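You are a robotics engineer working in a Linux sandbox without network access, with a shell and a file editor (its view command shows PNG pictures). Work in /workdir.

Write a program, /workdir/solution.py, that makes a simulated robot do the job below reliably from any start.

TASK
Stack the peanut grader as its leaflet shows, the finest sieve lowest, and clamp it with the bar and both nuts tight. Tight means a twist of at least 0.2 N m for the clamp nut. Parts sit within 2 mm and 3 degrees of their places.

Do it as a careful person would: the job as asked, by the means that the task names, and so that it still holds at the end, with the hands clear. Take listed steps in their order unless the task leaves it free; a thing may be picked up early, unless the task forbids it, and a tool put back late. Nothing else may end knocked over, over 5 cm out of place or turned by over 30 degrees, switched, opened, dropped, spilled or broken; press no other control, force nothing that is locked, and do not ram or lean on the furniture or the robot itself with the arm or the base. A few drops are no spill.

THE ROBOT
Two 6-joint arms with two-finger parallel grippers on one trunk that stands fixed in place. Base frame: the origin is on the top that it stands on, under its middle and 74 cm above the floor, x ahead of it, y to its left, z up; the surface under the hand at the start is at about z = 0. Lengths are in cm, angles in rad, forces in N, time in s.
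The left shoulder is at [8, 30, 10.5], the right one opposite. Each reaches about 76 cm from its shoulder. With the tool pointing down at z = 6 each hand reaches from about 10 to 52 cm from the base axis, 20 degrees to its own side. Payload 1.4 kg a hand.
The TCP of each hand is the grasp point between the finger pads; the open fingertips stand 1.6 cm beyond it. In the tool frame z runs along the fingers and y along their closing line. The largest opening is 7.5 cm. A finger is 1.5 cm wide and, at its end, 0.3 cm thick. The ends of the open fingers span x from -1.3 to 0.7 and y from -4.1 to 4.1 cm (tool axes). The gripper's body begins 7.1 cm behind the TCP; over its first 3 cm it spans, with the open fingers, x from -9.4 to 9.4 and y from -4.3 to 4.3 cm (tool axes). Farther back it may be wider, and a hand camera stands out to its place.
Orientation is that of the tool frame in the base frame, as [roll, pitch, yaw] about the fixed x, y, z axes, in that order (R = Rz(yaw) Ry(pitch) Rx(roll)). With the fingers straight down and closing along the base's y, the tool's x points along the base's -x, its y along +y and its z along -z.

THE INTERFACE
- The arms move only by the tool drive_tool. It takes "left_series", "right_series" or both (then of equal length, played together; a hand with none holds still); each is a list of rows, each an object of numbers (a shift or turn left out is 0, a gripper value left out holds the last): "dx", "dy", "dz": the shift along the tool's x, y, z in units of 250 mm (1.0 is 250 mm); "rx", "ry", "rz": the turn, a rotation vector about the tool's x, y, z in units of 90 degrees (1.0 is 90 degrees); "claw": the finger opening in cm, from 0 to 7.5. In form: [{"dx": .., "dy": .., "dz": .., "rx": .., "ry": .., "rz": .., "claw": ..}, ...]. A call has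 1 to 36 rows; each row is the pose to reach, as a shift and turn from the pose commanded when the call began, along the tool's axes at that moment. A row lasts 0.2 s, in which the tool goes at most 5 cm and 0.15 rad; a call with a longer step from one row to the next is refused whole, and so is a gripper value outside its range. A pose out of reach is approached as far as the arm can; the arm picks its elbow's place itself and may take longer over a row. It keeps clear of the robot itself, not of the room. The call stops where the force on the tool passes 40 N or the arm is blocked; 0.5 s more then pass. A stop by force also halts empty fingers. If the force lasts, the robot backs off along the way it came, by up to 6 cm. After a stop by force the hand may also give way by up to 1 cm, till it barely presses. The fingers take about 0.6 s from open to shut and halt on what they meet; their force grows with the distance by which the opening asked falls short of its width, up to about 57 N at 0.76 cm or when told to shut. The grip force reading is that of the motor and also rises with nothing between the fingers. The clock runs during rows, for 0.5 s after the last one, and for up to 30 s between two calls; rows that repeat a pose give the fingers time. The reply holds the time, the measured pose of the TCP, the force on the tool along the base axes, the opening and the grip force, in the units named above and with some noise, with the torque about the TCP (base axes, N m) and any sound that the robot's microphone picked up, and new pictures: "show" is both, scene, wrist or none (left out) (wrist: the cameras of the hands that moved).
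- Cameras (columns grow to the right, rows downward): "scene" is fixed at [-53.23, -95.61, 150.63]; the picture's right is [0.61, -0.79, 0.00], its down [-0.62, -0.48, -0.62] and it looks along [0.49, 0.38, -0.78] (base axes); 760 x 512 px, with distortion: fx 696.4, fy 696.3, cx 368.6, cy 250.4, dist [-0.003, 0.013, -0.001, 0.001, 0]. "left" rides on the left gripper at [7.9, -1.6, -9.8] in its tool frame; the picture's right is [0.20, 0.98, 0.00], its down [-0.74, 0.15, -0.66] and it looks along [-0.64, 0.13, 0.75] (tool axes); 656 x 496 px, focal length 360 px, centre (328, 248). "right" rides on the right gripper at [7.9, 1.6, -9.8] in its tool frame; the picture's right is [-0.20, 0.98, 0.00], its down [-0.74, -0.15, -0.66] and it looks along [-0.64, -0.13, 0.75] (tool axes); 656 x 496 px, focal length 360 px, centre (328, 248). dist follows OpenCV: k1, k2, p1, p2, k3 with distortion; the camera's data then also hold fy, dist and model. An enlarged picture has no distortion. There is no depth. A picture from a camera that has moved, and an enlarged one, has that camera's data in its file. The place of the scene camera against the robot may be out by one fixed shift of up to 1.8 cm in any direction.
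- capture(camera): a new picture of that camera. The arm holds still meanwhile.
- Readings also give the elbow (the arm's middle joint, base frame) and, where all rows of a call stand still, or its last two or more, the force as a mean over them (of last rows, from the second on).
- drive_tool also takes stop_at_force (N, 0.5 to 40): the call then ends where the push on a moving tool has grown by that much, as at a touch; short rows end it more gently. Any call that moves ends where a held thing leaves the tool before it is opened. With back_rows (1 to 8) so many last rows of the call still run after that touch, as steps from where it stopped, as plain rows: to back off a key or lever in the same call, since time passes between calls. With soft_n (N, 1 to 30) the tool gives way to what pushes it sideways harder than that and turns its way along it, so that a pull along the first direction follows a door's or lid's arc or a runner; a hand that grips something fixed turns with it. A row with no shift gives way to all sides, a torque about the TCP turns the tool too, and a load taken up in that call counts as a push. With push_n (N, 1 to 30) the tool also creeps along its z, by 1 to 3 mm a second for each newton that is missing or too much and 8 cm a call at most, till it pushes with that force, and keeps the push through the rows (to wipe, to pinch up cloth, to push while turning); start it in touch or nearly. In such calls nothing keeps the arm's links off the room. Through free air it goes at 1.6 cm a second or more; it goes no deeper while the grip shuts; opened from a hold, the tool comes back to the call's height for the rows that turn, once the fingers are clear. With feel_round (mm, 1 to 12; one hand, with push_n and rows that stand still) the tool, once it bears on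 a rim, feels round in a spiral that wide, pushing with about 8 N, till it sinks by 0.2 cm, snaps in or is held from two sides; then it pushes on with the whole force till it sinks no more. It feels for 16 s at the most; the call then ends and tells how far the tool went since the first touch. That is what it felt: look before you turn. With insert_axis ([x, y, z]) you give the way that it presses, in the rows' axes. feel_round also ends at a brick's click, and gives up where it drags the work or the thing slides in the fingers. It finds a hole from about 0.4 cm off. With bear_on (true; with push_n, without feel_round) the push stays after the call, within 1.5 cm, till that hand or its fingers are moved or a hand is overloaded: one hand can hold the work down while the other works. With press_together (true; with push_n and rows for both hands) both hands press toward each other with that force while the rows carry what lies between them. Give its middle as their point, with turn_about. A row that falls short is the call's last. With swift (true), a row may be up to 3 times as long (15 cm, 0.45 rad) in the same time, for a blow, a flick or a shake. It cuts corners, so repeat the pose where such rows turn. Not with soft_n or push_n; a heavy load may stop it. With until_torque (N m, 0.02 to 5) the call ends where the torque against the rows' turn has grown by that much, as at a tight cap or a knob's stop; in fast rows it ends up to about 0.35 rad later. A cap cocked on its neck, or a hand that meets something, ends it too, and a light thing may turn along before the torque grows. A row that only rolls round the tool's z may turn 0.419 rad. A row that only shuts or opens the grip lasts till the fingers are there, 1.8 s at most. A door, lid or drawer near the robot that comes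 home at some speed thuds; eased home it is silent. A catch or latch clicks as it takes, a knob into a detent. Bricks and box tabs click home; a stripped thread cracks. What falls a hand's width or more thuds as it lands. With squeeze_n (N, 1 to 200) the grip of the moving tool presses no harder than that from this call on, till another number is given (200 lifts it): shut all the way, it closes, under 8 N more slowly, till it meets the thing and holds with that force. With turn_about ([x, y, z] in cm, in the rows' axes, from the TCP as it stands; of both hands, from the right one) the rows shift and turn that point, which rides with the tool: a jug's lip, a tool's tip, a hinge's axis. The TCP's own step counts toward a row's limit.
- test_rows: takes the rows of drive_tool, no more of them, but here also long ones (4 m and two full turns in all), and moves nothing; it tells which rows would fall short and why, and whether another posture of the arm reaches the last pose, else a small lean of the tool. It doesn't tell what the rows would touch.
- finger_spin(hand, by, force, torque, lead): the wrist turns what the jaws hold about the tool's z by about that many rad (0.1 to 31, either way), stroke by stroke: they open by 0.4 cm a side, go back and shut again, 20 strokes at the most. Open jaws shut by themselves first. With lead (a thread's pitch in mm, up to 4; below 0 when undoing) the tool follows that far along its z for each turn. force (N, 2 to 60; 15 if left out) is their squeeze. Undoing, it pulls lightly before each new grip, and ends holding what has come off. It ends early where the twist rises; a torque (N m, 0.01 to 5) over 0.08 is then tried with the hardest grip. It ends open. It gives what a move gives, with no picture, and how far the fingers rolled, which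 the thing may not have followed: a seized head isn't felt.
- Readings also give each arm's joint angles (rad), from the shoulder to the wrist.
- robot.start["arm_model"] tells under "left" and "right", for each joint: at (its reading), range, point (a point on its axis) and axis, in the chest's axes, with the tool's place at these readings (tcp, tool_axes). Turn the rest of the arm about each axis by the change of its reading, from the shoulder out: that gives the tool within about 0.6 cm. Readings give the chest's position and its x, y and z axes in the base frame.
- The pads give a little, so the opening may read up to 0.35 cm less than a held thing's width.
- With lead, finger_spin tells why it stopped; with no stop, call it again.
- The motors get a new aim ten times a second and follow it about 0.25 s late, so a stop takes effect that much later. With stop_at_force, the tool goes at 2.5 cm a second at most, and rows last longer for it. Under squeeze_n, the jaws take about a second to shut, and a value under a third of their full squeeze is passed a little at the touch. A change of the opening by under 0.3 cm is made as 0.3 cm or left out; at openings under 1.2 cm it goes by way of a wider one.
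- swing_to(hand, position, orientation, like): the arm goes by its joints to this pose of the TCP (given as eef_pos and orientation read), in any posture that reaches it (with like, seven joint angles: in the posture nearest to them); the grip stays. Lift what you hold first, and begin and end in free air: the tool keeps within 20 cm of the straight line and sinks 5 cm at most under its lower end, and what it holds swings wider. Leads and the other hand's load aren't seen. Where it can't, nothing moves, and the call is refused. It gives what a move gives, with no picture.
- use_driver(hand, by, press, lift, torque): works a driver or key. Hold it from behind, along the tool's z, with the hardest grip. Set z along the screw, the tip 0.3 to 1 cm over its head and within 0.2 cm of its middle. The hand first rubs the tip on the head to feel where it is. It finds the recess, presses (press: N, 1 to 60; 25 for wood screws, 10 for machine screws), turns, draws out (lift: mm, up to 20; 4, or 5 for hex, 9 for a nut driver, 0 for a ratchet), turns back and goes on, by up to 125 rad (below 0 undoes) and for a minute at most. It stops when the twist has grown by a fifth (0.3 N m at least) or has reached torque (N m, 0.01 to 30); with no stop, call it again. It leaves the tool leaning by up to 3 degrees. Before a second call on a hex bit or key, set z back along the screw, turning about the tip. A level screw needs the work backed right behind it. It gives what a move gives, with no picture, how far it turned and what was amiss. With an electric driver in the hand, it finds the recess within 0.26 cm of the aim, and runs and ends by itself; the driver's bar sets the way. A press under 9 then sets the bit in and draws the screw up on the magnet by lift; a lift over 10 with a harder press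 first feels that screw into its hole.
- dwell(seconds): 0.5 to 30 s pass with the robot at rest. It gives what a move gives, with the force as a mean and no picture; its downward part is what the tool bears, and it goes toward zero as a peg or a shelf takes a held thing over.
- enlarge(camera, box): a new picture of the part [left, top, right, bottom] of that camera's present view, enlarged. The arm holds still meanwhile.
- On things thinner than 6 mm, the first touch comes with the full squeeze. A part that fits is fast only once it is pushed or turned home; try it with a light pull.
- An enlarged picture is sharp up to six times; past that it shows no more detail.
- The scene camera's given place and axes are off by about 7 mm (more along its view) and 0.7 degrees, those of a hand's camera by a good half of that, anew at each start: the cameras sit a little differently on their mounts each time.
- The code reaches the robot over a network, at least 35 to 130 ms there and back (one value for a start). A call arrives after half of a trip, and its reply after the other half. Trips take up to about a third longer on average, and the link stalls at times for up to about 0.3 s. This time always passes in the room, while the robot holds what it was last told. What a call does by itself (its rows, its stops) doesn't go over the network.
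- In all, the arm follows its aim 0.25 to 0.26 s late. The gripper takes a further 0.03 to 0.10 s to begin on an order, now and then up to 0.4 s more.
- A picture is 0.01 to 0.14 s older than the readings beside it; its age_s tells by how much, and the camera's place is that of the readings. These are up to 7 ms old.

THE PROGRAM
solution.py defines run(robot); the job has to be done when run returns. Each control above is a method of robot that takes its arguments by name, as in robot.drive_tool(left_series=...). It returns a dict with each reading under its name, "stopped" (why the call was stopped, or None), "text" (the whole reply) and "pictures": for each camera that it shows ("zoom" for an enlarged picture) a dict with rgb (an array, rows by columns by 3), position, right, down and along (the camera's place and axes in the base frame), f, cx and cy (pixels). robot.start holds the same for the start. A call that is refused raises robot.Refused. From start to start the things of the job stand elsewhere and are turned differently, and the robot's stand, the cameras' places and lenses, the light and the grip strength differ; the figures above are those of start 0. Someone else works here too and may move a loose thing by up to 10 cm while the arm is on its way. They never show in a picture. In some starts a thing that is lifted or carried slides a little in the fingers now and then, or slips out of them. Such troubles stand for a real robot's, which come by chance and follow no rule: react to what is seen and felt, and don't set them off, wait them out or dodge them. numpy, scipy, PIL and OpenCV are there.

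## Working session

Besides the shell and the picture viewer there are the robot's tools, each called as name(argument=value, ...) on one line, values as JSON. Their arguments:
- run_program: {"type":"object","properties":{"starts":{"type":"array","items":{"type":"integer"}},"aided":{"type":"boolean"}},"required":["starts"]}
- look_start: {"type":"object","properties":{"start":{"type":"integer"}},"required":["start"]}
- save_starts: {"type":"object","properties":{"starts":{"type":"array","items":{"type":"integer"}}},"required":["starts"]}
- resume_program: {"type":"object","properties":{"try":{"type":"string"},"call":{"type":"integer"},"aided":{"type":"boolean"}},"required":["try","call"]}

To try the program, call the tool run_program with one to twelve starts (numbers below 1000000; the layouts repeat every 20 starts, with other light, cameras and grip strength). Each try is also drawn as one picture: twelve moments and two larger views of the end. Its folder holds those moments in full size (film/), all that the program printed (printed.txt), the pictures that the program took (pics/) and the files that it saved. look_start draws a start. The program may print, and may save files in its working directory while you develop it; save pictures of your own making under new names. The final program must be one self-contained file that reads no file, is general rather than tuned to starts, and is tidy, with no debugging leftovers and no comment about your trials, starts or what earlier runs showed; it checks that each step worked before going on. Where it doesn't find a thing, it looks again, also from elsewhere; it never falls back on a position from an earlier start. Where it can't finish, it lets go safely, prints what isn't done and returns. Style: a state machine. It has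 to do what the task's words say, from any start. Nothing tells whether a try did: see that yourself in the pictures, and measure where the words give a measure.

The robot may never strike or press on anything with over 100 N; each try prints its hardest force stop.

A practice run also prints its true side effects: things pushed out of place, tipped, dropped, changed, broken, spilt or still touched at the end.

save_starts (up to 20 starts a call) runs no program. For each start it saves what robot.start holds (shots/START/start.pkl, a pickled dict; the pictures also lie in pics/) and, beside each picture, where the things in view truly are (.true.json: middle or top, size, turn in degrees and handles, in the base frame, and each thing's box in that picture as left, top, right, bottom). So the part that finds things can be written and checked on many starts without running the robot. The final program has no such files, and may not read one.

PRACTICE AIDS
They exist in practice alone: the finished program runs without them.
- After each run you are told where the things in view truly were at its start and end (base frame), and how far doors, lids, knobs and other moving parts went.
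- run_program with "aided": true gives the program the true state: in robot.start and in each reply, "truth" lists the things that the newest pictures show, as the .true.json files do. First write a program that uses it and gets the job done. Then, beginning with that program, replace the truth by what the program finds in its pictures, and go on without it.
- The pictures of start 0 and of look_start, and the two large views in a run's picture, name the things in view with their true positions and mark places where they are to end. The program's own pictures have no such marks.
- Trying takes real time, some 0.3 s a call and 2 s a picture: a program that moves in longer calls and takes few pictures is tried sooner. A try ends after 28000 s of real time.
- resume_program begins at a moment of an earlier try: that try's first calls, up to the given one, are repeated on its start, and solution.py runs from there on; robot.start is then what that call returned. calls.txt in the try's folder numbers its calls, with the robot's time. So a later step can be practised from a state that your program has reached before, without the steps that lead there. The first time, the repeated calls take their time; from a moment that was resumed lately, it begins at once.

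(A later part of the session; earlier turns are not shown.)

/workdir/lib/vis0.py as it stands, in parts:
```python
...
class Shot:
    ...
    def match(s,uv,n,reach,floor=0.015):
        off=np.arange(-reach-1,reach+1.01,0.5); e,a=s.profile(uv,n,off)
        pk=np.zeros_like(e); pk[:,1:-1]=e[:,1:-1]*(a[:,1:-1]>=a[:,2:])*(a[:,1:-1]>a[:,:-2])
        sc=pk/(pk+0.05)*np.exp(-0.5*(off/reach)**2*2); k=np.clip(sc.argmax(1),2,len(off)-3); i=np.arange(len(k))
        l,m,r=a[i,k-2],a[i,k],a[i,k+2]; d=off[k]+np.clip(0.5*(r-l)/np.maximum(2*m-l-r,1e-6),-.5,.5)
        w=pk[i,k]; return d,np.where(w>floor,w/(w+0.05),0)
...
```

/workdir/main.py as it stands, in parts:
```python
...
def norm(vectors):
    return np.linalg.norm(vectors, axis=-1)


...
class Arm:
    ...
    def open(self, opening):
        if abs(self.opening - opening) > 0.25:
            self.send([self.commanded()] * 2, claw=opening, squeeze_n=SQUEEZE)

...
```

```bash
cd /workdir; cat src/80_job* | tail -n +381
```

```text
            if height < 1 and self.astray(error) < 0.12:
                break
        self.eyes.calibration.loosen(0.05, 0.3 * DEG)
        for slide in (0, 0.35, 0, -0.35, -0.7, -0.35, 0, 0.35, 0.7):
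            if self.astray(error) > 0.7 + abs(slide) or norm(error[3:5]) > 5 * DEG:
                break
            lengthwise, across = (self.target @ arm.load.frame)[:3, :2].T
            aim = slide * lengthwise + 0.5 * (error[:3] @ across) * across
            arm.line(shifted(self.target, (gap - 0.7) * UP + aim), 0.15, free=False)
            error = self.sight(sure=False)
            if -error[2] < gap + 0.03 and self.standing(error) > gap - 0.15:
                arm.line(shifted(arm.tool, -0.9 * UP), 0.15, free=False)
                error = self.sight(sure=False)
            if self.standing(error) < gap - 0.15:
                return self.let_down
        return self.feel_for_studs if self.plan.troubles > 1 else self.try_again(error)

    def let_down(self):
        """Lower the bar along the studs in steps, as long as both its ends follow."""
        arm, error = self.plan.arm, self.sight(sure=False)
        for height in (self.gap() - 1.1, 0.6, 0.0):
            if self.astray(error) > 0.8:
                return self.try_again(error)
            beyond_play = error[:2] - nearest_within(error[:2], np.zeros(2), 0.1)
            arm.line(shifted(self.target, np.r_[-beyond_play, height]), 0.2, free=False)
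            error = self.sight(sure=False)
            if self.standing(error) > height + 0.9:
                return self.feel_for_studs
        arm.relax()
        return self.release

    def feel_for_studs(self):
        """Press on a bar that has not dropped onto the studs, and feel round with it."""
        error = self.sight(sure=False)
        for _ in range(2):
            if self.astray(error) > 0.7 or norm(error[3:5]) > 9 * DEG:
                break
            self.plan.arm.feel_round(10)
            self.eyes.calibration.loosen(0.1, 0.6 * DEG)
            error = self.sight(sure=False)
            if self.astray(error) < 0.9 and (-error[2] < 0.6 or self.standing(error) < 1.2):
                return self.release
        return self.try_again(error)

    def set_down(self):
        self.plan.arm.line(shifted(self.target, -0.4 * UP), 0.6, free=False)
        self.plan.arm.relax()
        return self.release

    def open_hand(self, arm):
        arm.open(release_opening(self.name))
        if arm.load is not None:
            self.world.things[arm.load.name], arm.load = arm.tool @ arm.load.frame, None

    def let_go(self, arm):
        """Open the fingers and lift them off the part."""
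        self.open_hand(arm)
        arm.line(shifted(arm.tool, RETREAT * UP), 1.0)

    def release(self):
        """Let go. A part that was only put down on its way is measured for the next grip."""
        world, plan, name = self.world, self.plan, self.name
        self.let_go(plan.arm)
        if plan.final:
            return self.inspect
        self.stops[name] = self.stops.get(name, 0) + 1
        if slant(plan.goal) > 0.01:
            self.note_setback()
            world.things[name] = flat(*centre_of(name, world.things[name])[:2], BOARD_TOP)
        self.last_seen = world.things[name][:3, 3]
        return self.reach if self.eyes.measure(name, plan.arm.look()) else self.find

    def nearest_seat(self, frame):
        """The part's seat nearest to a pose, in the stand's axes and as high as a nut may stand; and how far off it is."""
        within = inverse(self.world.things["stand"]) @ frame
        lying, across = within[:3, 3], 2 * POST_X * abs(within[1, 0]) * (self.name == "bar")
        x, _, z = min((seat[:3, 3] for seat in self.seats()), key=lambda place: norm(place - lying))
        seat = flat(x, 0, np.clip(lying[2], z, POST_TOP)) if self.name in NUTS else flat(0, 0, z)
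        return seat, norm(seat[:3, 3] - lying) + across

    def look_down(self, arm, seat):
        """The part's pose near a seat, in the stand's axes, as a picture from above shows it; or None."""
        stand, shape = self.world.things["stand"], SHAPES[self.name]
        top = apply(stand @ seat, shape.height * UP)
        marks = np.vstack([apply(stand @ seat, shape.balls[:, :3]), apply(stand, np.vstack(SHAPES["stand"].edges)[::5, :3])])

        def merit(tools):
            cameras = tools @ arm.mount
            rays = cameras[:, :3, 3] - top
            shown = clarity(arm.shot(self.robot.start["pictures"][arm.hand]), marks, cameras).mean(1)
            return 2 * shown + rays[:, 2] / norm(rays) - 0.02 * norm(rays) - 0.15 * norm(joints_for(arm.hand, tools) - arm.joints)

        shot = self.view(arm, top, *((15, 24) if self.name in NUTS else (20, 32)), merit)
        seen = None if shot is None else self.eyes.learn_stand(shot, bare=self.name not in NUTS)
        return None if seen is None else self.eyes.placed(self.name, shot, seen, seat)

    def inspect(self):
        """Look from above how the part sits, with both hands if in doubt; one that sits well counts as built."""
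        world, name = self.world, self.name
        seat, _ = self.nearest_seat(world.things[name])
        play = min(0.35, 0.16 + 0.015 * self.setbacks.get(name, 0)) if name in STACK[1:] else 0.7 if name in NUTS else 0.35
        errors = []
        for arm in sorted(world.arms.values(), key=self.is_parked):
            found = self.look_down(arm, seat)
            if found is None:
                continue
            errors.append(offset(seat, pose(upright(found[:3, 2]), found[:3, 3])))
            error = np.mean(errors, axis=0)
            if name in NUTS:
                sits = -0.3 < seat[2, 3] + error[2] - NUT_SEAT < POST_TOP - NUT_SEAT + 0.2 and norm(error[3:]) < 10 * DEG
            else:
                sits = abs(error[2]) < 0.3 and norm(error[3:]) < 2.3 * DEG
            if sits and norm(error[:2]) < play:
                self.note_seated(shifted(seat, error[:3] * [1, 1, name in NUTS]))
                world.built.append(name)
                return self.choose
        self.note_setback()
        if not errors:
            self.last_seen = world.things[name][:3, 3]
            return self.find
        if sits and norm(error[:2]) < len(STACK) * NEST_PLAY:
            self.note_seated(shifted(seat, error[:3] * [1, 1, 0]))
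        world.things[name] = world.things["stand"] @ nudged(seat, error)
        return self.reach

    def note_seated(self, frame):
        """Note a part's pose, given in the stand's axes; the rings under it can lie only so far off it."""
        things, name = self.world.things, self.name
        things[name] = things["stand"] @ frame
        for under in self.world.built[::-1] if name in STACK else ():
            place = nearest_within(things[under][:2, 3], things[name][:2, 3], NEST_PLAY + 0.03)
            things[under], name = flat(*place, things[under][2, 3]), under

    def note_setback(self):
        self.setbacks[self.name] = self.setbacks.get(self.name, 0) + 1
        if self.setbacks[self.name] > MOST_SETBACKS:
            raise Trouble(f"the {self.name} gave too much trouble")

    # ----- the nuts

    def start_nut(self):
        """Press the nut onto the stud's tip, feel round with it unless it sinks onto it, and give it its first stroke."""
        arm, stroke = self.plan.arm, self.spin.stroke
        angles = np.arange(0, stroke.last - stroke.first, -4 * DEG)
        pressed = shifted(self.target, (self.gap() - 0.6) * UP)
        arm.line(pressed, 0.2, free=False)
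        arm.follow(orbit(pressed, self.target @ arm.load.frame, angles[:4]), free=False)
        self.eyes.calibration.loosen(0.05, 0.3 * DEG)
        error = self.sight()
        if -error[2] > self.gap() - 0.17:
            arm.feel_round(8)
            error = self.sight()
        if not 0.17 < self.gap() + error[2] < 0.6 or norm(error[:2]) > 0.6:
            return self.try_again(error)
        arm.follow(orbit(shifted(arm.tool, -0.3 * UP), arm.tool @ arm.load.frame, angles[:-3]), free=False)
        arm.relax()
        return self.release

    def see_nut(self, arm):
        """The nut's pose on its stud as this hand's camera shows it; a nut that has come off is a trouble."""
        world, name = self.world, self.name
        shot = arm.look()
        stand = self.eyes.learn_stand(shot)
        if stand is None:
            raise Trouble("the stand is out of sight")
        x, _, height = apply(inverse(world.things["stand"]), world.things[name][:3, 3])
        found = self.eyes.placed(name, shot, stand, flat(np.sign(x) * POST_X, 0, height))
        if found is None or norm(found[:2, 3] - [np.sign(x) * POST_X, 0]) > 1.2:
            world.built.remove(name)
            raise Trouble(f"the {name} is not on its stud")
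        seat = flat(np.sign(x) * POST_X, 0, max(NUT_SEAT, found[2, 3]))
        world.things[name] = world.things["stand"] @ seat
        return stand @ seat

    def take_nut(self):
        """Bring the open fingers round the nut and go through a stroke with them, to learn its idle twist."""
        world = self.world
        self.park_both()
        stroke = best_stroke(world, world.arms.values(), LEANS[3:], world.things[self.name])
        arm = stroke.arm
        arm.open(release_opening(self.name))
        self.travel(arm, shifted(stroke.tools(world.things[self.name])[0], 2.5 * UP), 2.0)
        arm.follow(through(arm.tool, shifted(stroke.tools(self.see_nut(arm))[0], np.outer([2, 0], UP)), 0.8))
        at_first = self.see_nut(arm)
        arm.follow(stroke.tools(at_first))
        idle = arm.twist
        at_last = self.see_nut(arm)
        self.spin = Spin(stroke, [idle], at_first, at_last[:3, 3] - at_first[:3, 3])
        arm.follow(stroke.tools(at_first)[::-1])
        return self.turn_nut

    def turn_nut(self):
        """One stroke. Near the seat it goes in pieces, with a harder grip after each slip, till the twist is enough."""
        spin, arm = self.spin, self.spin.stroke.arm
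        self.strokes, spin.count = self.strokes + 1, spin.count + 1
        if self.strokes > MOST_STROKES:
            self.trouble = f"the {self.name} does not get tight"
            return self.finish
        if spin.count % 3 == 0:
            spin.nut = self.see_nut(arm)
        standing, tools = self.world.things[self.name][2, 3] - BOARD_TOP - NUT_SEAT, spin.stroke.tools(spin.nut)
        tools = shifted(tools, np.outer(np.linspace(0, 1, len(tools)), spin.drift))
        pressed = shifted(tools, -min(0.45, 0.15 + 0.03 * spin.count) * (standing > 0.6) * UP)
        arm.settle(tools[0], 0.15, 3)
        tight, done = False, 0
        while done < len(tools) and not tight:
            if done == 0 or 0 < spin.slips < len(NUT_SQUEEZES):
                arm.shut(NUT_SQUEEZES[min(spin.slips, len(NUT_SQUEEZES) - 1)])
            if not self.holds(arm):
                raise Trouble(f"the fingers missed the {self.name}")
            piece = pressed[done:] if standing > 0.25 else pressed[done:done + 3]
            arm.follow(piece, free=False)
            done, twist = done + len(piece), arm.twist - np.median(spin.idles)
            spin.slips += twist > SLIP_TWIST
            tight = twist > (TIGHT_TWIST if spin.slips < len(NUT_SQUEEZES) + 3 else LEAST_TWIST)
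        if twist < SLIP_TWIST:
            spin.idles.append(arm.twist)
        arm.relax()
        arm.open(release_opening(self.name))
        self.eyes.calibration.loosen(0.03, 0.2 * DEG)
        if not tight:
            arm.follow(tools[::-1])
            return self.turn_nut
        self.see_nut(arm)
        if self.world.things[self.name][2, 3] - BOARD_TOP - NUT_SEAT > 0.2:
            raise Trouble(f"the {self.name} binds above its seat")
        self.tight.append(self.name)
        arm.line(shifted(arm.tool, 2.5 * UP))
        return self.choose

    # ----- troubles, and the end

    def recover(self):
        """After a trouble, go on with what is still held, or clear the hands and look for the part anew."""
        world, name = self.world, self.name
        self.troubles += 1
        if self.troubles > MOST_TROUBLES:
            return self.finish if self.troubles < MOST_TROUBLES + 3 else self.report
        if not self.calibrated:
            return self.calibrate if "stand" in world.things else self.survey
        if name is None:
            return self.take_stock
        self.eyes.calibration.loosen(0.3, 2 * DEG)
        for arm in world.arms.values():
            if arm.load is not None and self.holds(arm):
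                self.plan.troubles += 1
                self.rise(arm)
                if self.plan.troubles < 3 and self.eyes.in_hand(arm, arm.look()):
                    return self.carry
                self.failures += [self.plan] * 2
                self.put_down(arm)
            elif arm.load is not None or not self.is_parked(arm):
                lost = arm.load is not None
                self.failures += [self.plan] if self.plan is not None and not lost else []
                self.open_hand(arm)
                if lost and self.nearest_seat(world.things[name])[1] > 4:
                    self.last_seen = world.things.pop(name)[:3, 3]
                self.rise(arm)
        if name in world.built or name not in world.things:
            return self.choose
        if self.nearest_seat(world.things[name])[1] < 4:
            return self.inspect
        self.last_seen = world.things[name][:3, 3]
        return self.reach if self.troubles % 2 else self.find

    def rise(self, arm):
        """Lift the hand by as much as there is room for."""
        tools = shifted(arm.tool, np.outer(np.arange(0, 4.1, 0.5), UP))
        rooms = self.world.clearance(arm, tools, arm.opening, arm.load)
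        count = np.argmin(np.r_[rooms >= min(rooms[0] - 0.3, 0.5), False])
        arm.follow(tools[:count:2], free=False)

    def put_down(self, arm):
        """Set the load down where there is most room for it and for the hand."""
        world, load = self.world, arm.load
        turns = flat(0, 0, 0, np.linspace(0, 2 * np.pi, 24 if SHAPES[load.name].round else 2, endpoint=False))
        stops = stops_for(world, load.name) + [world.things["stand"] @ self.plan.goal] * (not self.plan.final)
        tools = np.array([stop @ turns @ inverse(load.frame) for stop in stops])
        rooms = np.array([world.clearance(arm, shifted(options[:, None], DESCENT), release_opening(load.name), touch=world.bearers(stop))
                          for stop, options in zip(stops, tools)]).min(-1)
        merit = np.minimum(rooms, 2.5) - 0.01 * norm(tools[..., :3, 3] - arm.tool[:3, 3])
        tool = tools.reshape(-1, 4, 4)[merit.argmax()]
        self.travel(arm, shifted(tool, 3.5 * UP), 2.0)
        arm.line(shifted(tool, -0.2 * UP), 0.6, free=False)
        arm.relax()
        self.let_go(arm)

    def finish(self):
        """Put down whatever is still held and take the hands clear."""
        for arm in self.world.arms.values():
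            if arm.load is not None:
                self.put_down(arm)
        self.park_both()
        return self.report

    def report(self):
        undone = [f"the {name} is not in its place" for name in PARTS if name not in self.world.built]
        undone += [f"the {name} is not tight" for name in NUTS if name not in self.tight]
        print(f"Not done ({self.trouble}): {'; '.join(undone)}." if undone else "The grader is stacked and clamped.")
```

```bash
cd /workdir; cat src/60_arm*; cat lib/dev.py
```

```text
# ---------------------------------------------------------------------------------------------------
# Driving the arms

FRICTION = np.array([0.006, 0.022, 0.02, 0.023, 0.018, 0.016])
GIVE = np.array([0.3, 0.3, 0.3, 3.1, 3.1, 3.1]) * 1e-3
MASSES = {"bar": 0.39, "pan": 0.24, "lid": 0.2, **dict.fromkeys(SIEVES, 0.12), **dict.fromkeys(NUTS, 0.03)}
SQUEEZE = 200
MISHAPS = ("out of reach", "leant on")


def usual_lags(hand, joints):
    """How far the joints trail their commands, going down and up; the shoulder does so the more, the more it bears."""
    shoulder, _, _, wrist, _ = skeleton(hand, joints)[1]
    torque = 0.105 * UPPER_ARM * np.sin(joints[1]) + 0.205 * norm((wrist - shoulder)[:2])
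    lags = np.array([-FRICTION, FRICTION]) - [0, 0, 0.003, 0.003, 0, 0]
    lags[:, 1] = -0.007 - 0.003 * abs(torque), 0.007 + 0.0015 * abs(torque)
    return lags


class Arm:
    """One arm. Its joints are soft, so commands lead the wanted angles by what friction holds back.

    Both arms share the record of their commanded poses, as a stop of either resets both.
    """

    def __init__(self, robot, hand, commands):
        self.robot, self.hand, self.reply, self.commands = robot, hand, robot.start, commands
        picture = robot.start["pictures"][hand]
        self.given_mount = inverse(self.reading) @ camera_pose(picture)
        self.mount, self.offsets = self.given_mount, np.zeros(6)
        self.gains = white_balance(picture["rgb"])
        self.extra_lags = np.zeros((2, 6))
        self.load = None

    @property
    def reading(self):
        rot = Rotation.from_euler("xyz", self.reply[self.hand + "_orientation"]).as_matrix()
        return pose(rot, self.reply[self.hand + "_eef_pos"])

    @property
    def joints(self):
        return joints_for(self.hand, self.reading)

    @property
    def tool(self):
        """Where the tool truly is, as far as the calibration knows."""
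        return forward(self.hand, self.joints + self.offsets)

    @property
    def opening(self):
        return self.reply[self.hand + "_opening"]

    @property
    def twist(self):
        """The torque on the tool about the vertical."""
        return self.reply[self.hand + "_wrist_torque"][2]

    def commanded(self):
        """The commanded pose; where that is unknown, the arm is first told to stay as it is."""
        if self.hand not in self.commands:
            here, keys = self.reading, ("_eef_pos", "_orientation", "_joint angles")
            position, orientation, like = (list(self.reply[self.hand + key]) for key in keys)
            try:
                self.reply = self.robot.swing_to(hand=self.hand, position=position, orientation=orientation, like=like)
            except self.robot.Refused:
                pass
            self.commands[self.hand] = here
        return self.commands[self.hand]

    def lags(self, joints):
        return usual_lags(self.hand, joints) + self.extra_lags

    def sag(self, joints):
        """How far commands must lead the joints to bear the load's weight."""
        if self.load is None:
            return np.zeros(6)
        heights = (forward(self.hand, joints + 1e-4 * np.eye(7, 6)) @ self.load.frame)[:, 2, 3]
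        return MASSES[self.load.name] * GIVE * (heights[:6] - heights[6]) / 1e-4

    def send(self, commands, claw=None, **options):
        commands = through(self.commanded(), commands, 4.5, 0.14)
        for first in range(0, len(commands), 36):
            batch = commands[first:first + 36]
            steps = offset(np.eye(4), inverse(self.commanded()) @ batch) / ([25] * 3 + [np.pi / 2] * 3)
            rows = [dict(zip(("dx", "dy", "dz", "rx", "ry", "rz"), step.tolist())) for step in steps]
            if claw is not None:
                rows[0]["claw"] = float(claw)
            self.reply = self.robot.drive_tool(**{self.hand + "_series": rows}, **options)
            self.commands[self.hand] = batch[-1]
            mishap = self.reply["stopped"] or next((words for words in MISHAPS if words in self.reply["text"]), None)
            if mishap:
                self.commands.clear()
                raise Trouble(f"{self.hand} arm: {mishap}")

    def follow(self, tools, free=True):
        """Move through true tool poses. In free air, the friction is learnt from where the joints come to rest."""
        aims = joints_for(self.hand, np.asarray(tools)) - self.offsets
        if joint_margin(aims).min() < min(0, joint_margin(self.joints)) - 0.03:
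            raise Trouble(f"the {self.hand} hand does not reach that far")
        push = joints_for(self.hand, self.commanded()) - self.joints - self.sag(self.joints)
        held, run, commands = self.joints, np.zeros(6), []
        for aim in aims:
            change = np.where(np.abs(aim - held) > 0.0015, aim - held, 0)
            push = np.where(change == 0, 0.5 * push, np.choose(change > 0, self.lags(aim)))
            run, held = np.where(run * change > 0, run, 0) + change, held + change
            commands.append(np.clip(held + push + self.sag(aim), JOINT_LOW + 0.01, JOINT_HIGH - 0.01))
        self.send(forward(self.hand, np.array(commands + commands[-1:] * 2)))
        if free:
            if norm(self.tool[:3, 3] - tools[-1][:3, 3]) > 2.0:
                raise Trouble(f"the {self.hand} hand is held back")
            observed = commands[-1] - self.joints - self.sag(self.joints) - usual_lags(self.hand, self.joints)
            sound = (np.array([-run, run]) > 0.012) & (np.abs(observed) < FRICTION)
            self.extra_lags += 0.45 * sound * (observed - self.extra_lags)

    def line(self, goal, shift=1.5, free=True):
        self.follow(straight(self.tool, goal, shift), free)

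    def settle(self, goal, tolerance=0.07, tries=5):
        """Creep up on a pose in free air. A twitch of the last joint makes the arm take even the smallest step."""
        aim = joints_for(self.hand, goal) - self.offsets
        limits, sag = usual_lags(self.hand, aim) + np.outer([-1.15, 1.15], FRICTION), self.sag(aim)
        for _ in range(tries):
            error = offset(self.tool, goal)
            if norm(error[:3] * [1, 1, 0.5]) < tolerance and norm(error[3:]) < 0.003 + tolerance / 10:
                break
            short = aim - self.joints
            push = joints_for(self.hand, self.commanded()) - self.joints - sag
            lag = np.choose(short > 0, self.lags(aim))
            push = np.where(np.abs(short) > 0.0017, np.where(push / lag > 0.7, push, 0.7 * lag) + 0.75 * short, 0.6 * push)
            push = np.clip(push, *limits)
            twitch = np.copysign(0.022, push) * (np.arange(6) == 5)
            self.send(forward(self.hand, self.joints + sag + np.array([push, push - twitch, push])))

    def feel_round(self, force):
        """Press the load down and feel round with it till it sinks."""
        self.relax()
        down = self.commanded()[:3, :3].T @ -UP
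        self.reply = self.robot.drive_tool(**{self.hand + "_series": [{}] * 3}, push_n=force, feel_round=5, insert_axis=down.tolist())
        self.commands.clear()

    def relax(self):
        """Stop pushing: command the pose that the arm has."""
        self.send([self.reading])

    def open(self, opening):
        if abs(self.opening - opening) > 0.25:
            self.send([self.commanded()] * 2, claw=opening, squeeze_n=SQUEEZE)

    def shut(self, squeeze=SQUEEZE):
        self.send([self.commanded()] * 2, claw=0, squeeze_n=squeeze)

    def shot(self, picture, masked=True):
        tool = self.tool
        shot = Shot(picture, tool @ self.mount, self.gains)
        shot.arm, shot.joints = self, self.joints
        in_front = False
        if self.load is not None and self.load.name == "bar":
            in_front = shot.silhouette(apply(tool @ self.load.frame, BAR_CORNERS), 14)
        for hull in gripper_hulls(self.opening) if masked else ():
            is_far = hull[:, 1].min() * self.mount[1, 3] < 0 < hull[:, 1].min() * hull[:, 1].max()
            shot.free[shot.silhouette(apply(tool, hull), 5) & ~np.logical_and(in_front, is_far)] = 0
        return shot

    def look(self):
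        self.send([self.commanded()], show="wrist")
        return self.shot(self.reply["pictures"][self.hand])


class Calibration:
    """A Kalman filter over each arm's joint offsets and camera mount, and the stand's place and turn."""

    def __init__(self, world):
        self.world = world
        self.state = np.zeros(27)
        self.covariance = np.diag(np.square(([0.03] * 6 + [0.35] * 3 + [0.009] * 3) * 2 + [1, 1, 1]))

    @staticmethod
    def part(arm):
        return slice(0, 12) if arm.hand == "left" else slice(12, 24)

    def tool(self, shot, state):
        return forward(shot.arm.hand, shot.joints + state[..., self.part(shot.arm)][..., :6])

    def camera(self, shot, state):
        return self.tool(shot, state) @ nudged(shot.arm.given_mount, state[..., self.part(shot.arm)][..., 6:])

    @staticmethod
    def stand(state):
        return flat(state[..., 24], state[..., 25], BOARD_TOP, state[..., 26])

    def reset_stand(self, frame, shift, yaw):
        """Start anew from a guess at the stand's pose."""
        self.state[24:] = *frame[:2, 3], bearing(frame[:3, 0])
        self.covariance[24:], self.covariance[:, 24:] = 0, 0
        self.covariance[24:, 24:] = np.diag(np.square([shift, shift, yaw]))
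        self.publish()

    def loosen(self, shift, yaw):
        """Allow for the stand having been pushed a little."""
        self.covariance[24:, 24:] += np.diag(np.square([shift, shift, yaw]))

    def linearised(self, shot, expected, seen, state):
        """The misfit between a frame that the state expects and the camera saw, its slopes, and the joints' play."""
        states = state + 1e-5 * np.vstack([np.zeros(27), np.eye(27)])
        misfits = offset(expected(states), self.camera(shot, states) @ inverse(shot.camera) @ seen)
        slopes = (misfits[1:] - misfits[0]).T / 1e-5
        joints = slopes[:, self.part(shot.arm)][:, :6]
        return misfits[0], slopes, joints @ joints.T * 0.003 ** 2 + spread(0.04, 0.04, 0.15, 0.15)

    def doubt(self, shot):
        """The covariance of the stand's pose as a shot would show it."""
        _, slopes, play = self.linearised(shot, self.stand, self.stand(self.state), self.state)
        return slopes @ self.covariance @ slopes.T + play

    def observe(self, shot, expected, fit):
        state = self.state
        for _ in range(3):
            misfit, slopes, play = self.linearised(shot, expected, fit.frame, state)
            gain = self.covariance @ slopes.T @ np.linalg.inv(slopes @ self.covariance @ slopes.T + play + 2 * fit.covariance)
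            state = self.state - gain @ (misfit + slopes @ (self.state - state))
        self.state, self.covariance = state, self.covariance - gain @ slopes @ self.covariance
        self.publish()

    def publish(self):
        world = self.world
        for arm in world.arms.values():
            own = self.state[self.part(arm)]
            arm.offsets, arm.mount = own[:6], nudged(arm.given_mount, own[6:])
        if "stand" in world.things:
            change = self.stand(self.state) @ inverse(world.things["stand"])
            for name in ["stand"] + world.built:
                world.things[name] = change @ world.things[name]
import sys,time,pickle,copy,traceback; sys.path.insert(0,'/workdir'); sys.path.insert(0,'/workdir/lib')
import main as m; from main import *
from feas import from_truth
np.set_printoptions(precision=2,suppress=True,linewidth=200)
STD=('t:','stops so far','left_','right_','chest','head pan','right joints allow','left joints allow')
LOG=None
def log(*a):
    global LOG
    if LOG is None: LOG=open('log.txt','w')
    print(*a,file=LOG,flush=True)
class Tap:
    def __init__(s,robot): s.r=robot; s.n=0; s.start=robot.start; s.Refused=robot.Refused; s.truth=robot.start.get('truth'); s.t=0
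    def __getattr__(s,k):
        f=getattr(s.r,k)
        def g(**a):
            r=f(**a); s.n+=1; x=[l for l in r['text'].split('\n') if not l.startswith(STD) and l.strip() and 'picture' not in l]; s.truth=r.pop('truth',None) or s.truth; s.t=r.get('t',s.t)
            if k not in('capture','enlarge') and (x or r['stopped']): log(f'      [{s.n} {k}]',r['stopped'],' | '.join(x)[:300])
            return r
        return g
SHOTS=[]
def extra(shot):
    a=getattr(shot,'arm',None)
    return a and dict(command=None if a.hand not in a.commands else joints_for(a.hand,a.commands[a.hand]),reply={k:v for k,v in a.reply.items() if k.startswith(a.hand)},mount=a.mount,given=a.given_mount,offsets=a.offsets,load=a.load and (a.load.name,a.load.frame))
def install(tap):
    init=Shot.__init__
    def shot_init(s,p,c,g):
        init(s,p,c,g); s.id=len(SHOTS); s.call=tap.n; s.truth=tap.truth; SHOTS.append(None)
    Shot.__init__=shot_init
    loc=m.locate
    def locate_(shot,scene,names,cov,frame=None,shapes=SHAPES,rough=False):
        f=loc(shot,scene,names,cov,frame,shapes,rough); f.shot=shot.id
        if SHOTS[shot.id] is None:
            SHOTS[shot.id]=1; pickle.dump(dict(jpg=cv2.imencode('.png',shot.rgb)[1],f=shot.focal,c=shot.centre+.5,gains=shot.gains,free=np.packbits(shot.free),hand=getattr(getattr(shot,'arm',None),'hand','scene'),truth=shot.truth,call=shot.call,joints=getattr(shot,'joints',None),extra=extra(shot)),open(f's{shot.id}.pkl','wb'))
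        pickle.dump((shot.id,shot.camera,dict(scene),list(names),cov,frame,None if shapes is SHAPES else shapes,copy.copy(f)),open('fits.pkl','ab')); locate_.n+=1
        log(f'        fit {locate_.n-1} s{shot.id} {names[0]}{"+" if len(names)>1 else ""} ev {f.evidence:.2f} cl {f.closeness:.2f} m {f.matched:.2f} seen {f.seen:.2f} step {f.step[:3]} {f.step[3:]/DEG}')
        return f
    locate_.n=0; m.locate=locate_
def errors(job,tap,names=None):
    if not tap.truth: return ''
    L=from_truth(tap.start['truth'])|from_truth(tap.truth) if not job.world.built else from_truth(tap.truth); out=[]
    L|={k:v for k,v in from_truth(tap.start['truth']).items() if k in NUTS and not job.world.built}
    for n,T in job.world.things.items():
        if names and n not in names: continue
        c=[L[k] for k in (NUTS if n in NUTS else [n]) if k in L]
        if c:
            e=min((T[:3,3]-x[:3,3] for x in c),key=norm); out.append(f'{n} {e}')
    return ' '.join(out)
def true_rel(tap,name):
    """true pose of a part in the true stand's axes"""
    if not tap.truth: return ''
    L=from_truth(tap.truth)
    c=[k for k in (NUTS if name in NUTS else [name]) if k in L]
    if 'stand' in L: tap.stand=L['stand']
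    if not c or not hasattr(tap,'stand'): return ''
    k=max(c,key=lambda k:L[k][2,3]); return f'TRUE {apply(inverse(tap.stand),L[k][:3,3])} tilt {slant(L[k])/DEG:.0f}'
def snapshot(job):
    w=job.world
    return dict(things=dict(w.things),built=list(w.built),state=job.eyes.calibration.state.copy(),cov=job.eyes.calibration.covariance.copy(),scene=job.eyes.scene_camera,sg=job.eyes.scene_gains,
      arms={h:dict(extra_lags=a.extra_lags.copy(),command=a.commands.get(h),load=a.load,gains=a.gains,given_mount=a.given_mount) for h,a in w.arms.items()},tight=list(job.tight),stops=dict(job.stops),name=job.name,pictures=job.robot.start['pictures'])
MOVES=[]; T0=time.time()
def instrument(tap,stop=None):
    def wrapm(cls,n,post):
        f=getattr(cls,n)
        def g(s,*a,**k):
            r=f(s,*a,**k); post(s,r,*a); return r
        g.__name__=n; setattr(cls,n,g)
    wrapm(Job,'sight',lambda s,r:log(f'    sight [{tap.n}] {r[:3]} {r[3:]/DEG} load {s.plan.arm.load.frame[:3,3]} F {s.plan.arm.reply[s.plan.arm.hand+"_wrist_force"]} {true_rel(tap,s.name)}'))
    wrapm(Eyes,'placed',lambda s,r,n,*a:log(f'    placed [{tap.n}] {n}',None if r is None else f'{r[:3,3]} tilt {slant(r)/DEG:.1f}',true_rel(tap,n)))
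    wrapm(Arm,'shut',lambda s,r,*a:log(f'    shut [{tap.n}] {s.opening}'))
    pt=m.plan_transfer
    def pt_(*a,f=pt):
        p=f(*a); log(f'    plan {p.name} {p.arm.hand} lean {p.lean/DEG:.0f} side {p.side} pick {p.heading/DEG:.0f} place {to_params(p.goal@p.hold)[3:5]/DEG} final {p.final} goal {p.goal[:3,3]} slant {slant(p.goal)/DEG:.0f}'); return p
    m.plan_transfer=pt_; pr=m.plan_righting; m.plan_righting=lambda *a:pt_(*a,f=pr)
    bs=m.best_stroke
    def bs_(*a):
        r=bs(*a); log(f'    stroke {r.arm.hand} lean {r.lean/DEG:.0f} {r.first/DEG:.0f}..{r.last/DEG:.0f} merit {r.merit:.1f}'); return r
    m.best_stroke=bs_
    ro=World.route
    def ro_(s,arm,goal,want):
        try: return ro(s,arm,goal,want)
        except Trouble:
            pickle.dump((s.things,s.built,{h:(a.tool,a.offsets,a.mount,a.opening,a.load) for h,a in s.arms.items()},arm.hand,goal,want),open(f'route{tap.n}.pkl','wb')); raise
    World.route=ro_
    fo=Arm.follow
    def fo_(s,t,free=True):
        fo(s,t,free)
        if not free and len(t)<=3 and s.opening<2.9 and s.load is None: log(f'    piece [{tap.n}] twist {s.twist} F {s.reply[s.hand+"_wrist_force"]} grip {s.reply[s.hand+"_grasp_force"]} lag {offset(s.tool,t[-1])[:3]} {offset(s.tool,t[-1])[5]/DEG:.1f}')
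    Arm.follow=fo_
    wrapm(Arm,'feel_round',lambda s,r,*a:log(f'    felt [{tap.n}] t={tap.t:.0f}'))
    rl=Arm.relax
    def rl_(s):
        log(f'    relax [{tap.n}] twist {s.twist} F {s.reply[s.hand+"_wrist_force"]} grip {s.reply[s.hand+"_grasp_force"]}'); rl(s)
    Arm.relax=rl_
    wrapm(Job,'take_nut',lambda s,r:log(f'    idle {s.spin.idles} drift {s.spin.drift}'))
    sd=Arm.send; se=Arm.settle
    def sd_(s,c,*a,**k):
        q0=s.joints; sd(s,c,*a,**k); MOVES.append((tap.n,s.hand,q0,joints_for(s.hand,np.asarray(c)),s.joints,getattr(s,'aim',None)))
    def se_(s,goal,*a):
        s.aim=joints_for(s.hand,goal)-s.offsets; n=tap.n; e0=offset(s.tool,goal); se(s,goal,*a); s.aim=None; e=offset(s.tool,goal)
        log(f'        settle {tap.n-n} calls {e0[:3]} -> {e[:3]} {e[3:]/DEG}')
    Arm.send=sd_; Arm.settle=se_
def drive(robot,stop=lambda job,name:False,resume=None):
    tap=Tap(robot)
    if resume: tap.start=dict(robot.start,pictures=pickle.load(open(resume,'rb')).get('pictures') or pickle.load(open('/workdir/shots/19/start.pkl','rb'))['pictures'])
    install(tap); instrument(tap); job=Job(tap); st=job.lift_hands; seq=[]
    if resume:
        S=pickle.load(open(resume,'rb')); w=job.world; w.things=S['things']; w.built=S['built']; job.tight=S['tight']; c=job.eyes.calibration; c.state=S['state']; c.covariance=S['cov']
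        job.eyes.scene_camera=S['scene']; job.calibrated=True; job.eyes.scene_gains=S['sg']
        for h,a in w.arms.items(): a.__dict__.update(S['arms'][h])
        for n in ['stand']+w.built:
            T=w.things[n]; w.things[n]=flat(*T[:2,3],BOARD_TOP+PLATE_TOP+NESTING*STACK.index(n) if n in STACK else T[2,3],bearing(T[:3,0]))
        c.publish(); st=job.choose
    try:
      while st is not None:
        nm=st.__name__
        if nm=='choose': pickle.dump(snapshot(job),open(f'snap{tap.n}.pkl','wb'))
        if stop(job,nm): break
        log(f'{nm} {job.name} [{tap.n}] t={tap.t:.0f} cpu={time.process_time():.0f} real={time.time()-T0:.0f}'); seq.append((nm,job.name))
        try: st=st()
        except (Trouble,tap.Refused) as e:
            log('  TROUBLE',e); print(f'[{tap.n}] {nm}: {e}'); job.trouble,st=e,job.recover
        if nm in('take_stock','survey'): log('  ',errors(job,tap,None if nm=='take_stock' else ['stand','board']),'MISSING',[n for n in PARTS if n not in job.world.things])
    except Exception: traceback.print_exc(file=sys.stdout); log(traceback.format_exc())
    pickle.dump(MOVES,open('moves.pkl','wb'))
    if tap.truth:
        tap.capture(camera='scene'); L=from_truth(tap.truth)
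        if 'stand' in L: print('END',' '.join(f"{n[:3]} {apply(inverse(L['stand']),L[n][:3,3])+[0,0,.05]}" for n in PARTS if n in L))
    print('built',len(job.world.built),'tight',len(job.tight),'setbacks',job.setbacks,'calls',tap.n,'t',tap.t,f'cpu {time.process_time():.0f}')
    return job
def quick_nuts():
    tn=Job.turn_nut
    def turn_nut(s):
        if s.spin.count<2: return tn(s)
        arm=s.spin.stroke.arm; s.see_nut(arm); s.tight.append(s.name); arm.line(shifted(arm.tool,2.5*UP)); return s.choose
    Job.turn_nut=turn_nut
def pack(sh): return dict(png=cv2.imencode('.png',sh.rgb)[1],f=sh.focal,c=sh.centre+.5,gains=sh.gains,free=np.packbits(sh.free),camera=sh.camera,hand=getattr(sh.arm,'hand','scene'))
def stock_dump():
    """stop after take_stock and save all that it works on"""
    sp=Eyes.spot; keep={}
    def spot(s,name,shots,*a):
        if not keep:
            s.robot.capture(camera='scene'); keep['x']=1
            pickle.dump(dict(shots=[pack(x) for x in shots],small=pack(s.overview(1)),things=dict(s.world.things),truth=s.robot.truth,arms={h:(a.tool,a.offsets,a.mount) for h,a in s.world.arms.items()}),open('stock.pkl','wb'))
        return sp(s,name,shots,*a)
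    Eyes.spot=spot
def which(robot):
    """the snapshot that belongs to the moment this run was resumed from"""
    import glob,re
    t=robot.start.get('t',0)
    if t<1: return None
    here={h:np.array(robot.start[h+'_eef_pos']) for h in SIDE}; best=(9,None)
    for f in glob.glob('/workdir/runs/0[3-9]*/log.txt')+glob.glob('/workdir/runs/1*/log.txt'):
        for n,tt in re.findall(r'^choose .*\[(\d+)\] t=(\d+)',open(f).read(),re.M):
            if abs(int(tt)-t)<1.1:
                p=f.replace('log.txt',f'snap{n}.pkl'); S=pickle.load(open(p,'rb'))
                d=sum(norm(S['arms'][h]['command'][:3,3]-here[h]) for h in SIDE if S['arms'][h]['command'] is not None)
                best=min(best,(d,p))
    print('resume',best); return best[1]
def force_find():
    """after the first stop of the bar on the knob, pretend that it was not seen"""
    rl=Job.release; done=[]
    def release(s):
        r=rl(s)
        if s.name=='bar' and not s.plan.final and s.plan.goal[2,3]>9 and not done: done.append(1); return s.find
        return r
    Job.release=release
def bias_bar(b):
    """spoil the lengthwise estimate of the bar over the studs"""
    st=Job.seat_tool
    def seat_tool(s,stand):
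        return st(s,stand@flat(b,0,0) if s.name=='bar' and s.plan.final else stand)
    Job.seat_tool=seat_tool
```

```bash
cd /workdir; cat > lib/calstat.py <<'P'
import sys,glob,re,numpy as np
rows=[]
for f in sorted(glob.glob('runs/0[34]*/log.txt')):
    ph=None; out=[]
    for l in open(f):
        if re.match(r'^[a-z_]+ ',l): ph=l.split()[0]
        if ph=='take_stock': break
        m=re.match(r'\s+fit (\d+) s(\d+) (stand|posts)\+? ev (\S+) cl (\S+) m (\S+) seen (\S+) step \[(.*?)\] \[(.*?)\]',l)
        if m and ph in('survey','calibrate'):
            out.append((ph,int(m[2]),m[3],float(m[6]),float(m[7]),np.linalg.norm(np.fromstring(m[8],sep=' ')),np.linalg.norm(np.fromstring(m[9],sep=' '))))
    if not out: continue
    c=[o for o in out if o[0]=='calibrate']; s=[o for o in out if o[0]=='survey']
    # last fits of survey = learn_stand ones
    print(f[5:-8],'S',' '.join(f'{o[3]:.2f}/{o[4]:.2f}/{o[5]:.1f}{"p" if o[2]=="posts" else ""}' for o in s[-5:]),'| C',' '.join(f'{o[3]:.2f}/{o[4]:.2f}/{o[5]:.1f}{"p" if o[2]=="posts" else ""}' for o in c[:9]))
P
python lib/calstat.py | tail -42
```

```text
033_start0 S 0.30/0.30/0.1 0.26/0.43/4.3 0.27/0.42/0.0 0.25/0.39/3.2 0.27/0.39/0.2 | C 0.80/0.95/0.5 0.86/0.80/0.5 0.83/0.92/0.1 0.80/0.86/0.5 0.85/0.91/0.5 0.85/0.81/0.4 0.88/0.70/0.3 0.85/0.77/0.2
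033_start1 S 0.30/0.27/0.1 0.22/0.62/5.9 0.25/0.73/2.1 0.25/0.22/0.4 0.35/0.22/0.1 | C 0.84/0.82/0.1 0.85/0.85/0.3 0.78/0.98/0.2 0.86/0.92/0.3 0.87/0.83/1.0 0.86/0.73/0.5 0.83/0.77/0.2 0.73/0.77/0.4
033_start2 S 0.27/0.17/0.1 0.20/0.30/4.0 0.28/0.30/0.2 0.22/0.32/6.4 0.27/0.32/0.4 | C 0.79/0.86/0.5 0.79/0.68/0.2 0.68/0.78/0.3 0.70/0.78/0.4 0.84/0.84/0.2 0.82/0.90/1.0 0.84/0.74/1.3 0.80/0.80/0.3 0.78/0.76/0.3
033_start3 S 0.16/0.12/0.2 0.24/0.21/4.5 0.21/0.26/1.7 0.54/0.04/0.7 0.61/0.04/0.1 | C 0.76/0.93/0.0 0.69/0.77/0.2 0.70/0.77/0.4 0.78/0.79/0.8 0.82/0.89/0.4 0.81/0.91/0.3 0.85/0.85/0.4 0.81/0.77/0.2 0.74/0.80/0.3
033_start5 S 0.30/0.67/0.1 0.23/0.71/4.3 0.21/0.71/0.1 0.21/0.69/3.0 0.24/0.69/0.3 | C 0.85/0.90/0.1 0.84/0.87/0.2 0.81/0.86/0.4 0.83/0.77/0.2 0.86/0.90/0.3 0.77/0.92/0.5 0.81/0.88/0.2 0.78/0.88/0.8
033_start7 S 0.16/0.60/0.4 0.40/0.47/3.4 0.41/0.47/0.2 0.31/0.63/2.6 0.32/0.65/0.6 | C 0.78/0.88/0.7 0.86/0.85/0.3 0.85/0.86/0.1 0.85/0.93/0.3 0.80/0.86/0.7 0.83/0.80/0.3 0.82/0.76/0.2 0.79/0.79/0.4
037_start0 S 0.28/0.42/0.3 0.26/0.42/4.1 0.25/0.43/0.1 0.31/0.32/3.6 0.33/0.32/0.2 | C 0.79/0.88/0.6 0.78/0.71/0.6 0.71/0.93/0.1 0.80/0.78/0.2 0.84/0.95/0.4 0.87/0.87/0.1 0.84/0.94/0.3 0.90/0.66/0.3
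037_start10 S 0.45/0.46/0.4 0.32/0.53/2.2 0.33/0.53/0.1 0.32/0.53/1.5 0.35/0.53/0.1 | C 0.86/0.88/0.5 0.85/0.76/0.2 0.84/0.68/0.5 0.78/0.70/0.1 0.86/0.89/0.9 0.83/0.78/0.5 0.81/0.99/0.3 0.80/0.88/0.2
037_start11 S 0.14/0.10/0.0 0.20/0.06/0.8 0.43/0.06/0.6 0.16/0.22/2.6 0.22/0.22/0.0 | C 0.77/0.92/0.1 0.82/0.77/0.2 0.85/0.79/0.2 0.83/0.85/0.5 0.84/0.88/0.7 0.84/0.86/0.3 0.78/0.96/0.4 0.79/0.84/0.4
037_start14 S 0.27/0.05/0.8 0.18/0.46/1.5 0.18/0.45/0.0 0.11/0.10/0.3 0.13/0.11/0.0 | C 0.82/0.84/0.3 0.83/0.82/0.1 0.79/0.78/0.2 0.80/0.76/0.1 0.86/0.75/0.5 0.82/0.87/0.6 0.77/0.77/0.1 0.84/0.85/0.1
037_start15 S 0.21/0.13/0.1 0.37/0.19/1.1 0.34/0.20/0.2 0.22/0.23/2.8 0.19/0.23/0.1 | C 0.90/0.79/0.2 0.86/0.74/0.3 0.81/0.76/0.3 0.83/0.82/0.3 0.84/0.93/0.3 0.86/0.74/0.4 0.80/0.91/0.1 0.86/0.83/0.4
037_start16 S 0.33/0.16/0.2 0.21/0.21/3.7 0.20/0.21/0.1 0.43/0.06/0.7 0.43/0.07/0.2 | C 0.76/0.96/0.2 0.84/0.73/0.2 0.82/0.75/0.2 0.77/0.76/0.3 0.81/0.86/1.4 0.84/0.68/0.6 0.84/0.77/0.8 0.80/0.78/0.2
037_start2 S 0.25/0.30/0.6 0.19/0.41/6.9 0.23/0.42/0.6 0.27/0.38/7.0 0.27/0.37/0.1 | C 0.79/0.85/0.3 0.78/0.78/0.3 0.88/0.79/0.4 0.72/0.84/0.3 0.79/0.88/0.5 0.85/0.76/0.2 0.78/0.59/0.5 0.83/0.89/0.4
037_start8 S 0.48/0.23/0.1 0.48/0.28/3.0 0.49/0.28/0.2 0.37/0.48/2.1 0.36/0.48/0.1 | C 0.84/0.83/0.3 0.82/0.86/0.3 0.83/0.84/0.3 0.81/0.82/0.4 0.80/0.82/0.6 0.88/0.73/0.3 0.82/0.84/0.3 0.77/0.87/0.1
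038_start0 S 0.17/0.03/0.0 0.50/0.04/1.2 0.54/0.04/0.3 0.00/0.00/0.2 0.00/0.00/0.2 | C 0.78/1.00/0.6 0.70/0.80/0.5 0.80/0.81/0.5 0.79/0.81/0.2 0.82/0.88/0.5 0.83/0.79/0.4 0.78/0.84/0.4 0.86/0.75/0.1
038_start10 S 0.36/0.53/0.1 0.39/0.53/3.7 0.36/0.54/0.4 0.35/0.53/2.1 0.37/0.53/0.1 | C 0.77/0.87/0.3 0.82/0.77/0.2 0.89/0.74/0.4 0.77/0.95/0.4 0.74/0.95/1.3 0.86/0.78/0.2 0.85/0.73/0.2 0.82/0.81/0.2
038_start11 S 0.31/0.68/0.0 0.24/0.15/1.0 0.26/0.15/0.1 0.28/0.56/2.8 0.27/0.56/0.1 | C 0.77/0.91/0.5 0.82/0.83/0.1 0.76/0.73/0.8 0.90/0.63/0.4 0.77/0.98/0.7 0.81/0.91/0.9 0.70/0.71/0.2 0.72/0.71/0.3 0.84/0.80/0.2
038_start15 S 0.52/0.14/0.1 0.21/0.33/3.6 0.22/0.33/0.0 0.24/0.10/0.8 0.24/0.10/0.0 | C 0.82/0.81/0.2 0.80/0.85/0.2 0.79/0.86/0.2 0.75/0.87/0.1 0.84/0.86/0.3 0.84/0.81/0.3 0.74/0.73/0.3 0.81/0.86/0.4
038_start2 S 0.18/0.07/0.4 0.21/0.28/2.8 0.21/0.29/0.1 0.22/0.29/4.8 0.17/0.31/0.4 | C 0.75/0.91/0.1 0.80/0.75/0.3 0.77/0.74/0.1 0.83/0.93/0.2 0.79/0.90/1.0 0.80/0.74/0.8 0.79/0.83/0.1 0.80/0.74/0.1
038_start3 S 0.21/0.20/0.2 0.21/0.21/4.7 0.25/0.25/1.8 0.45/0.03/0.5 0.36/0.03/0.1 | C 0.87/0.74/0.5 0.77/0.68/0.8 0.80/0.71/0.3 0.77/0.81/0.5 0.80/0.85/0.3 0.85/0.84/0.2 0.84/0.88/0.2 0.69/0.75/0.4 0.69/0.75/0.5
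038_start8 S 0.51/0.30/0.5 0.32/0.35/3.6 0.33/0.35/0.0 0.47/0.18/2.5 0.50/0.17/0.1 | C 0.83/0.87/0.3 0.86/0.74/0.4 0.83/0.77/0.2 0.86/0.84/0.1 0.80/0.98/0.2 0.89/0.77/0.4 0.85/0.83/0.2 0.78/0.81/0.5
039_start50 S 0.00/0.00/0.2 0.00/0.00/0.3 0.00/0.00/0.2 0.00/0.00/0.1 0.00/0.00/0.1 | C 0.84/0.81/0.5 0.85/0.90/0.3 0.74/0.88/0.3 0.76/0.76/0.0 0.84/0.83/1.1 0.87/0.99/0.4 0.84/0.94/0.3 0.75/0.78/0.3
039_start55 S 0.17/0.27/0.4 0.20/0.10/1.0 0.26/0.10/0.0 0.33/0.21/2.3 0.34/0.22/0.2 | C 0.82/0.85/0.4 0.80/0.75/0.4 0.70/0.71/0.1 0.79/0.84/0.2 0.85/0.87/0.4 0.82/0.85/0.5 0.78/0.55/0.1 0.81/0.90/0.2
039_start58 S 0.25/0.41/0.7 0.40/0.30/1.8 0.36/0.31/0.7 0.19/0.41/0.6 0.18/0.41/0.0 | C 0.75/0.92/0.4 0.84/0.73/0.3 0.69/0.85/0.2 0.66/0.85/0.3 0.82/0.85/0.5 0.84/0.85/0.9 0.79/0.83/0.4 0.86/0.53/0.3 0.89/0.78/0.1
039_start63 S 0.24/0.11/0.1 0.30/0.15/3.5 0.30/0.15/0.1 0.18/0.10/0.2 0.23/0.10/0.2 | C 0.87/0.72/0.6 0.84/0.78/0.8 0.85/0.84/0.3 0.76/0.88/0.2 0.85/0.90/0.1 0.82/0.78/0.3 0.86/0.77/0.4 0.82/0.71/0.2
039_start66 S 0.24/0.76/0.1 0.24/0.80/3.6 0.26/0.80/0.6 0.26/0.73/1.7 0.26/0.73/0.0 | C 0.83/0.88/0.5 0.83/0.80/0.1 0.82/0.75/0.1 0.81/0.99/0.1 0.78/0.89/0.5 0.78/0.88/0.6 0.74/0.78/0.1 0.77/0.78/0.2
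039_start67 S 0.37/0.56/0.1 0.30/0.54/4.3 0.36/0.54/0.6 0.28/0.39/0.7 0.28/0.38/0.1 | C 0.81/0.85/0.6 0.86/0.79/0.6 0.87/0.73/0.2 0.83/0.96/0.1 0.83/0.88/0.7 0.84/0.74/0.5 0.77/0.81/0.2 0.79/0.83/0.3
039_start68 S 0.44/0.21/0.2 0.42/0.20/2.3 0.43/0.20/0.0 0.38/0.27/2.3 0.37/0.27/0.3 | C 0.85/0.96/0.1 0.88/0.77/0.4 0.83/0.77/0.1 0.84/0.75/0.1 0.78/0.91/0.4 0.84/0.96/0.2 0.88/0.87/0.3 0.89/0.76/0.2
040_start60 S 0.17/0.06/0.1 0.25/0.05/0.2 0.21/0.05/0.0 0.71/0.02/0.6 0.72/0.02/0.0 | C 0.79/0.88/0.6 0.79/0.75/0.3 0.71/0.80/0.5 0.77/0.89/0.5 0.82/0.83/0.4 0.85/0.82/0.3 0.82/0.74/0.3 0.90/0.71/0.2
040_start62 S 0.28/0.10/0.7 0.26/0.10/0.1 0.24/0.18/2.3 0.24/0.18/0.1 0.69/0.16/1.8p | C 0.76/0.93/0.4 0.75/0.88/0.2 0.78/0.81/0.1 0.81/0.81/0.2 0.78/0.89/0.5 0.84/0.86/0.5 0.82/0.89/0.5 0.74/0.87/0.1
040_start70 S 0.00/0.00/0.2 0.00/0.00/0.1 0.00/0.00/0.2 0.00/0.00/0.1 0.87/0.12/0.3p | C 0.81/0.99/0.7 0.88/0.87/0.3 0.83/0.75/0.2 0.87/0.77/0.1 0.77/0.97/1.3 0.84/0.85/0.3 0.79/0.88/0.3 0.76/0.86/0.2
040_start78 S 0.24/0.89/0.8 0.40/0.31/0.6 0.37/0.33/0.6 0.49/0.15/2.6 0.50/0.16/0.4 | C 0.82/0.78/0.4 0.78/0.80/0.2 0.84/0.84/0.4 0.79/0.71/0.2 0.85/0.89/1.0 0.79/0.87/0.8 0.83/0.89/0.1 0.78/0.72/0.2
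040_start83 S 0.23/0.06/0.1 0.40/0.05/1.3 0.43/0.04/0.0 0.15/0.05/0.2 0.15/0.05/0.0 | C 0.80/0.80/0.6 0.84/0.71/0.2 0.82/0.72/0.2 0.83/0.85/0.3 0.86/0.84/0.5 0.78/0.99/0.3 0.88/0.79/0.6 0.87/0.78/0.3
040_start86 S 0.28/0.73/0.5 0.32/0.75/3.0 0.34/0.75/0.3 0.33/0.79/3.4 0.31/0.77/0.4 | C 0.87/0.82/0.1 0.83/0.95/0.3 0.74/0.87/0.1 0.83/0.82/0.1 0.87/0.90/0.4 0.84/0.80/0.2 0.84/0.79/0.1 0.91/0.73/0.2
040_start87 S 0.22/0.25/0.5 0.25/0.12/2.6 0.25/0.12/0.2 0.11/0.11/0.6 0.12/0.10/0.1 | C 0.78/0.95/0.2 0.79/0.69/0.2 0.80/0.73/0.3 0.81/0.93/0.2 0.82/0.85/0.6 0.85/0.79/0.8 0.79/0.84/0.2 0.83/0.81/0.2
042_start104 S 0.34/0.48/0.1 0.28/0.56/4.4 0.29/0.56/0.1 0.42/0.44/3.1 0.46/0.44/0.4 | C 0.78/0.90/0.2 0.81/0.71/0.3 0.78/0.84/0.3 0.81/0.83/0.2 0.75/0.93/0.6 0.85/0.82/0.1 0.81/0.83/0.1 0.87/0.71/0.2
042_start105 S 0.31/0.64/1.0 0.28/0.62/5.5 0.26/0.64/0.9 0.26/0.62/4.9 0.28/0.66/0.8 | C 0.85/0.83/0.1 0.89/0.84/0.4 0.86/0.85/0.2 0.80/0.72/0.1 0.79/0.89/0.9 0.86/0.75/0.7 0.84/0.73/0.1 0.81/0.87/0.3
042_start109 S 0.20/0.26/0.1 0.34/0.73/5.7 0.33/0.73/0.2 0.56/0.20/10.7p 0.35/1.00/23.9p | C 0.78/0.86/0.2 0.82/0.70/0.7 0.79/0.77/0.5 0.80/0.84/0.1 0.20/0.70/5.0 0.25/0.69/6.4 0.22/0.64/5.9 0.23/0.66/0.6 0.27/0.99/1.5
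042_start112 S 0.31/0.16/0.3 0.33/0.22/2.8 0.32/0.23/0.2 0.38/0.29/3.3 0.37/0.29/0.0 | C 0.77/0.83/0.3 0.78/0.76/0.2 0.74/0.75/0.3 0.78/0.90/0.2 0.80/0.82/0.6 0.87/0.78/0.4 0.85/0.73/0.5 0.85/0.72/0.5
042_start113 S 0.36/0.48/1.2 0.38/0.47/3.5 0.40/0.48/0.3 0.57/0.35/2.7 0.57/0.35/0.1 | C 0.84/0.82/0.4 0.85/0.80/0.3 0.86/0.76/0.1 0.76/0.87/0.2 0.85/0.82/0.7 0.84/0.80/0.6 0.81/0.87/0.8 0.84/0.84/0.4
042_start117 S 0.28/0.42/0.1 0.29/0.39/0.8 0.29/0.38/0.0 0.20/0.47/3.8 0.24/0.48/0.6 | C 0.87/0.84/0.2 0.88/0.77/0.1 0.83/0.87/0.4 0.85/0.84/0.2 0.79/0.89/0.4 0.85/0.93/0.3 0.86/0.89/0.1 0.86/0.86/0.2
042_start126 S 0.30/0.77/0.0 0.24/0.80/3.2 0.26/0.81/0.2 0.26/0.73/2.4 0.27/0.73/0.1 | C 0.79/0.89/0.3 0.82/0.88/0.1 0.66/0.91/0.1 0.64/0.91/0.2 0.80/0.85/0.2 0.80/0.91/0.7 0.79/0.93/0.3 0.90/0.85/0.1 0.78/0.52/0.1
```

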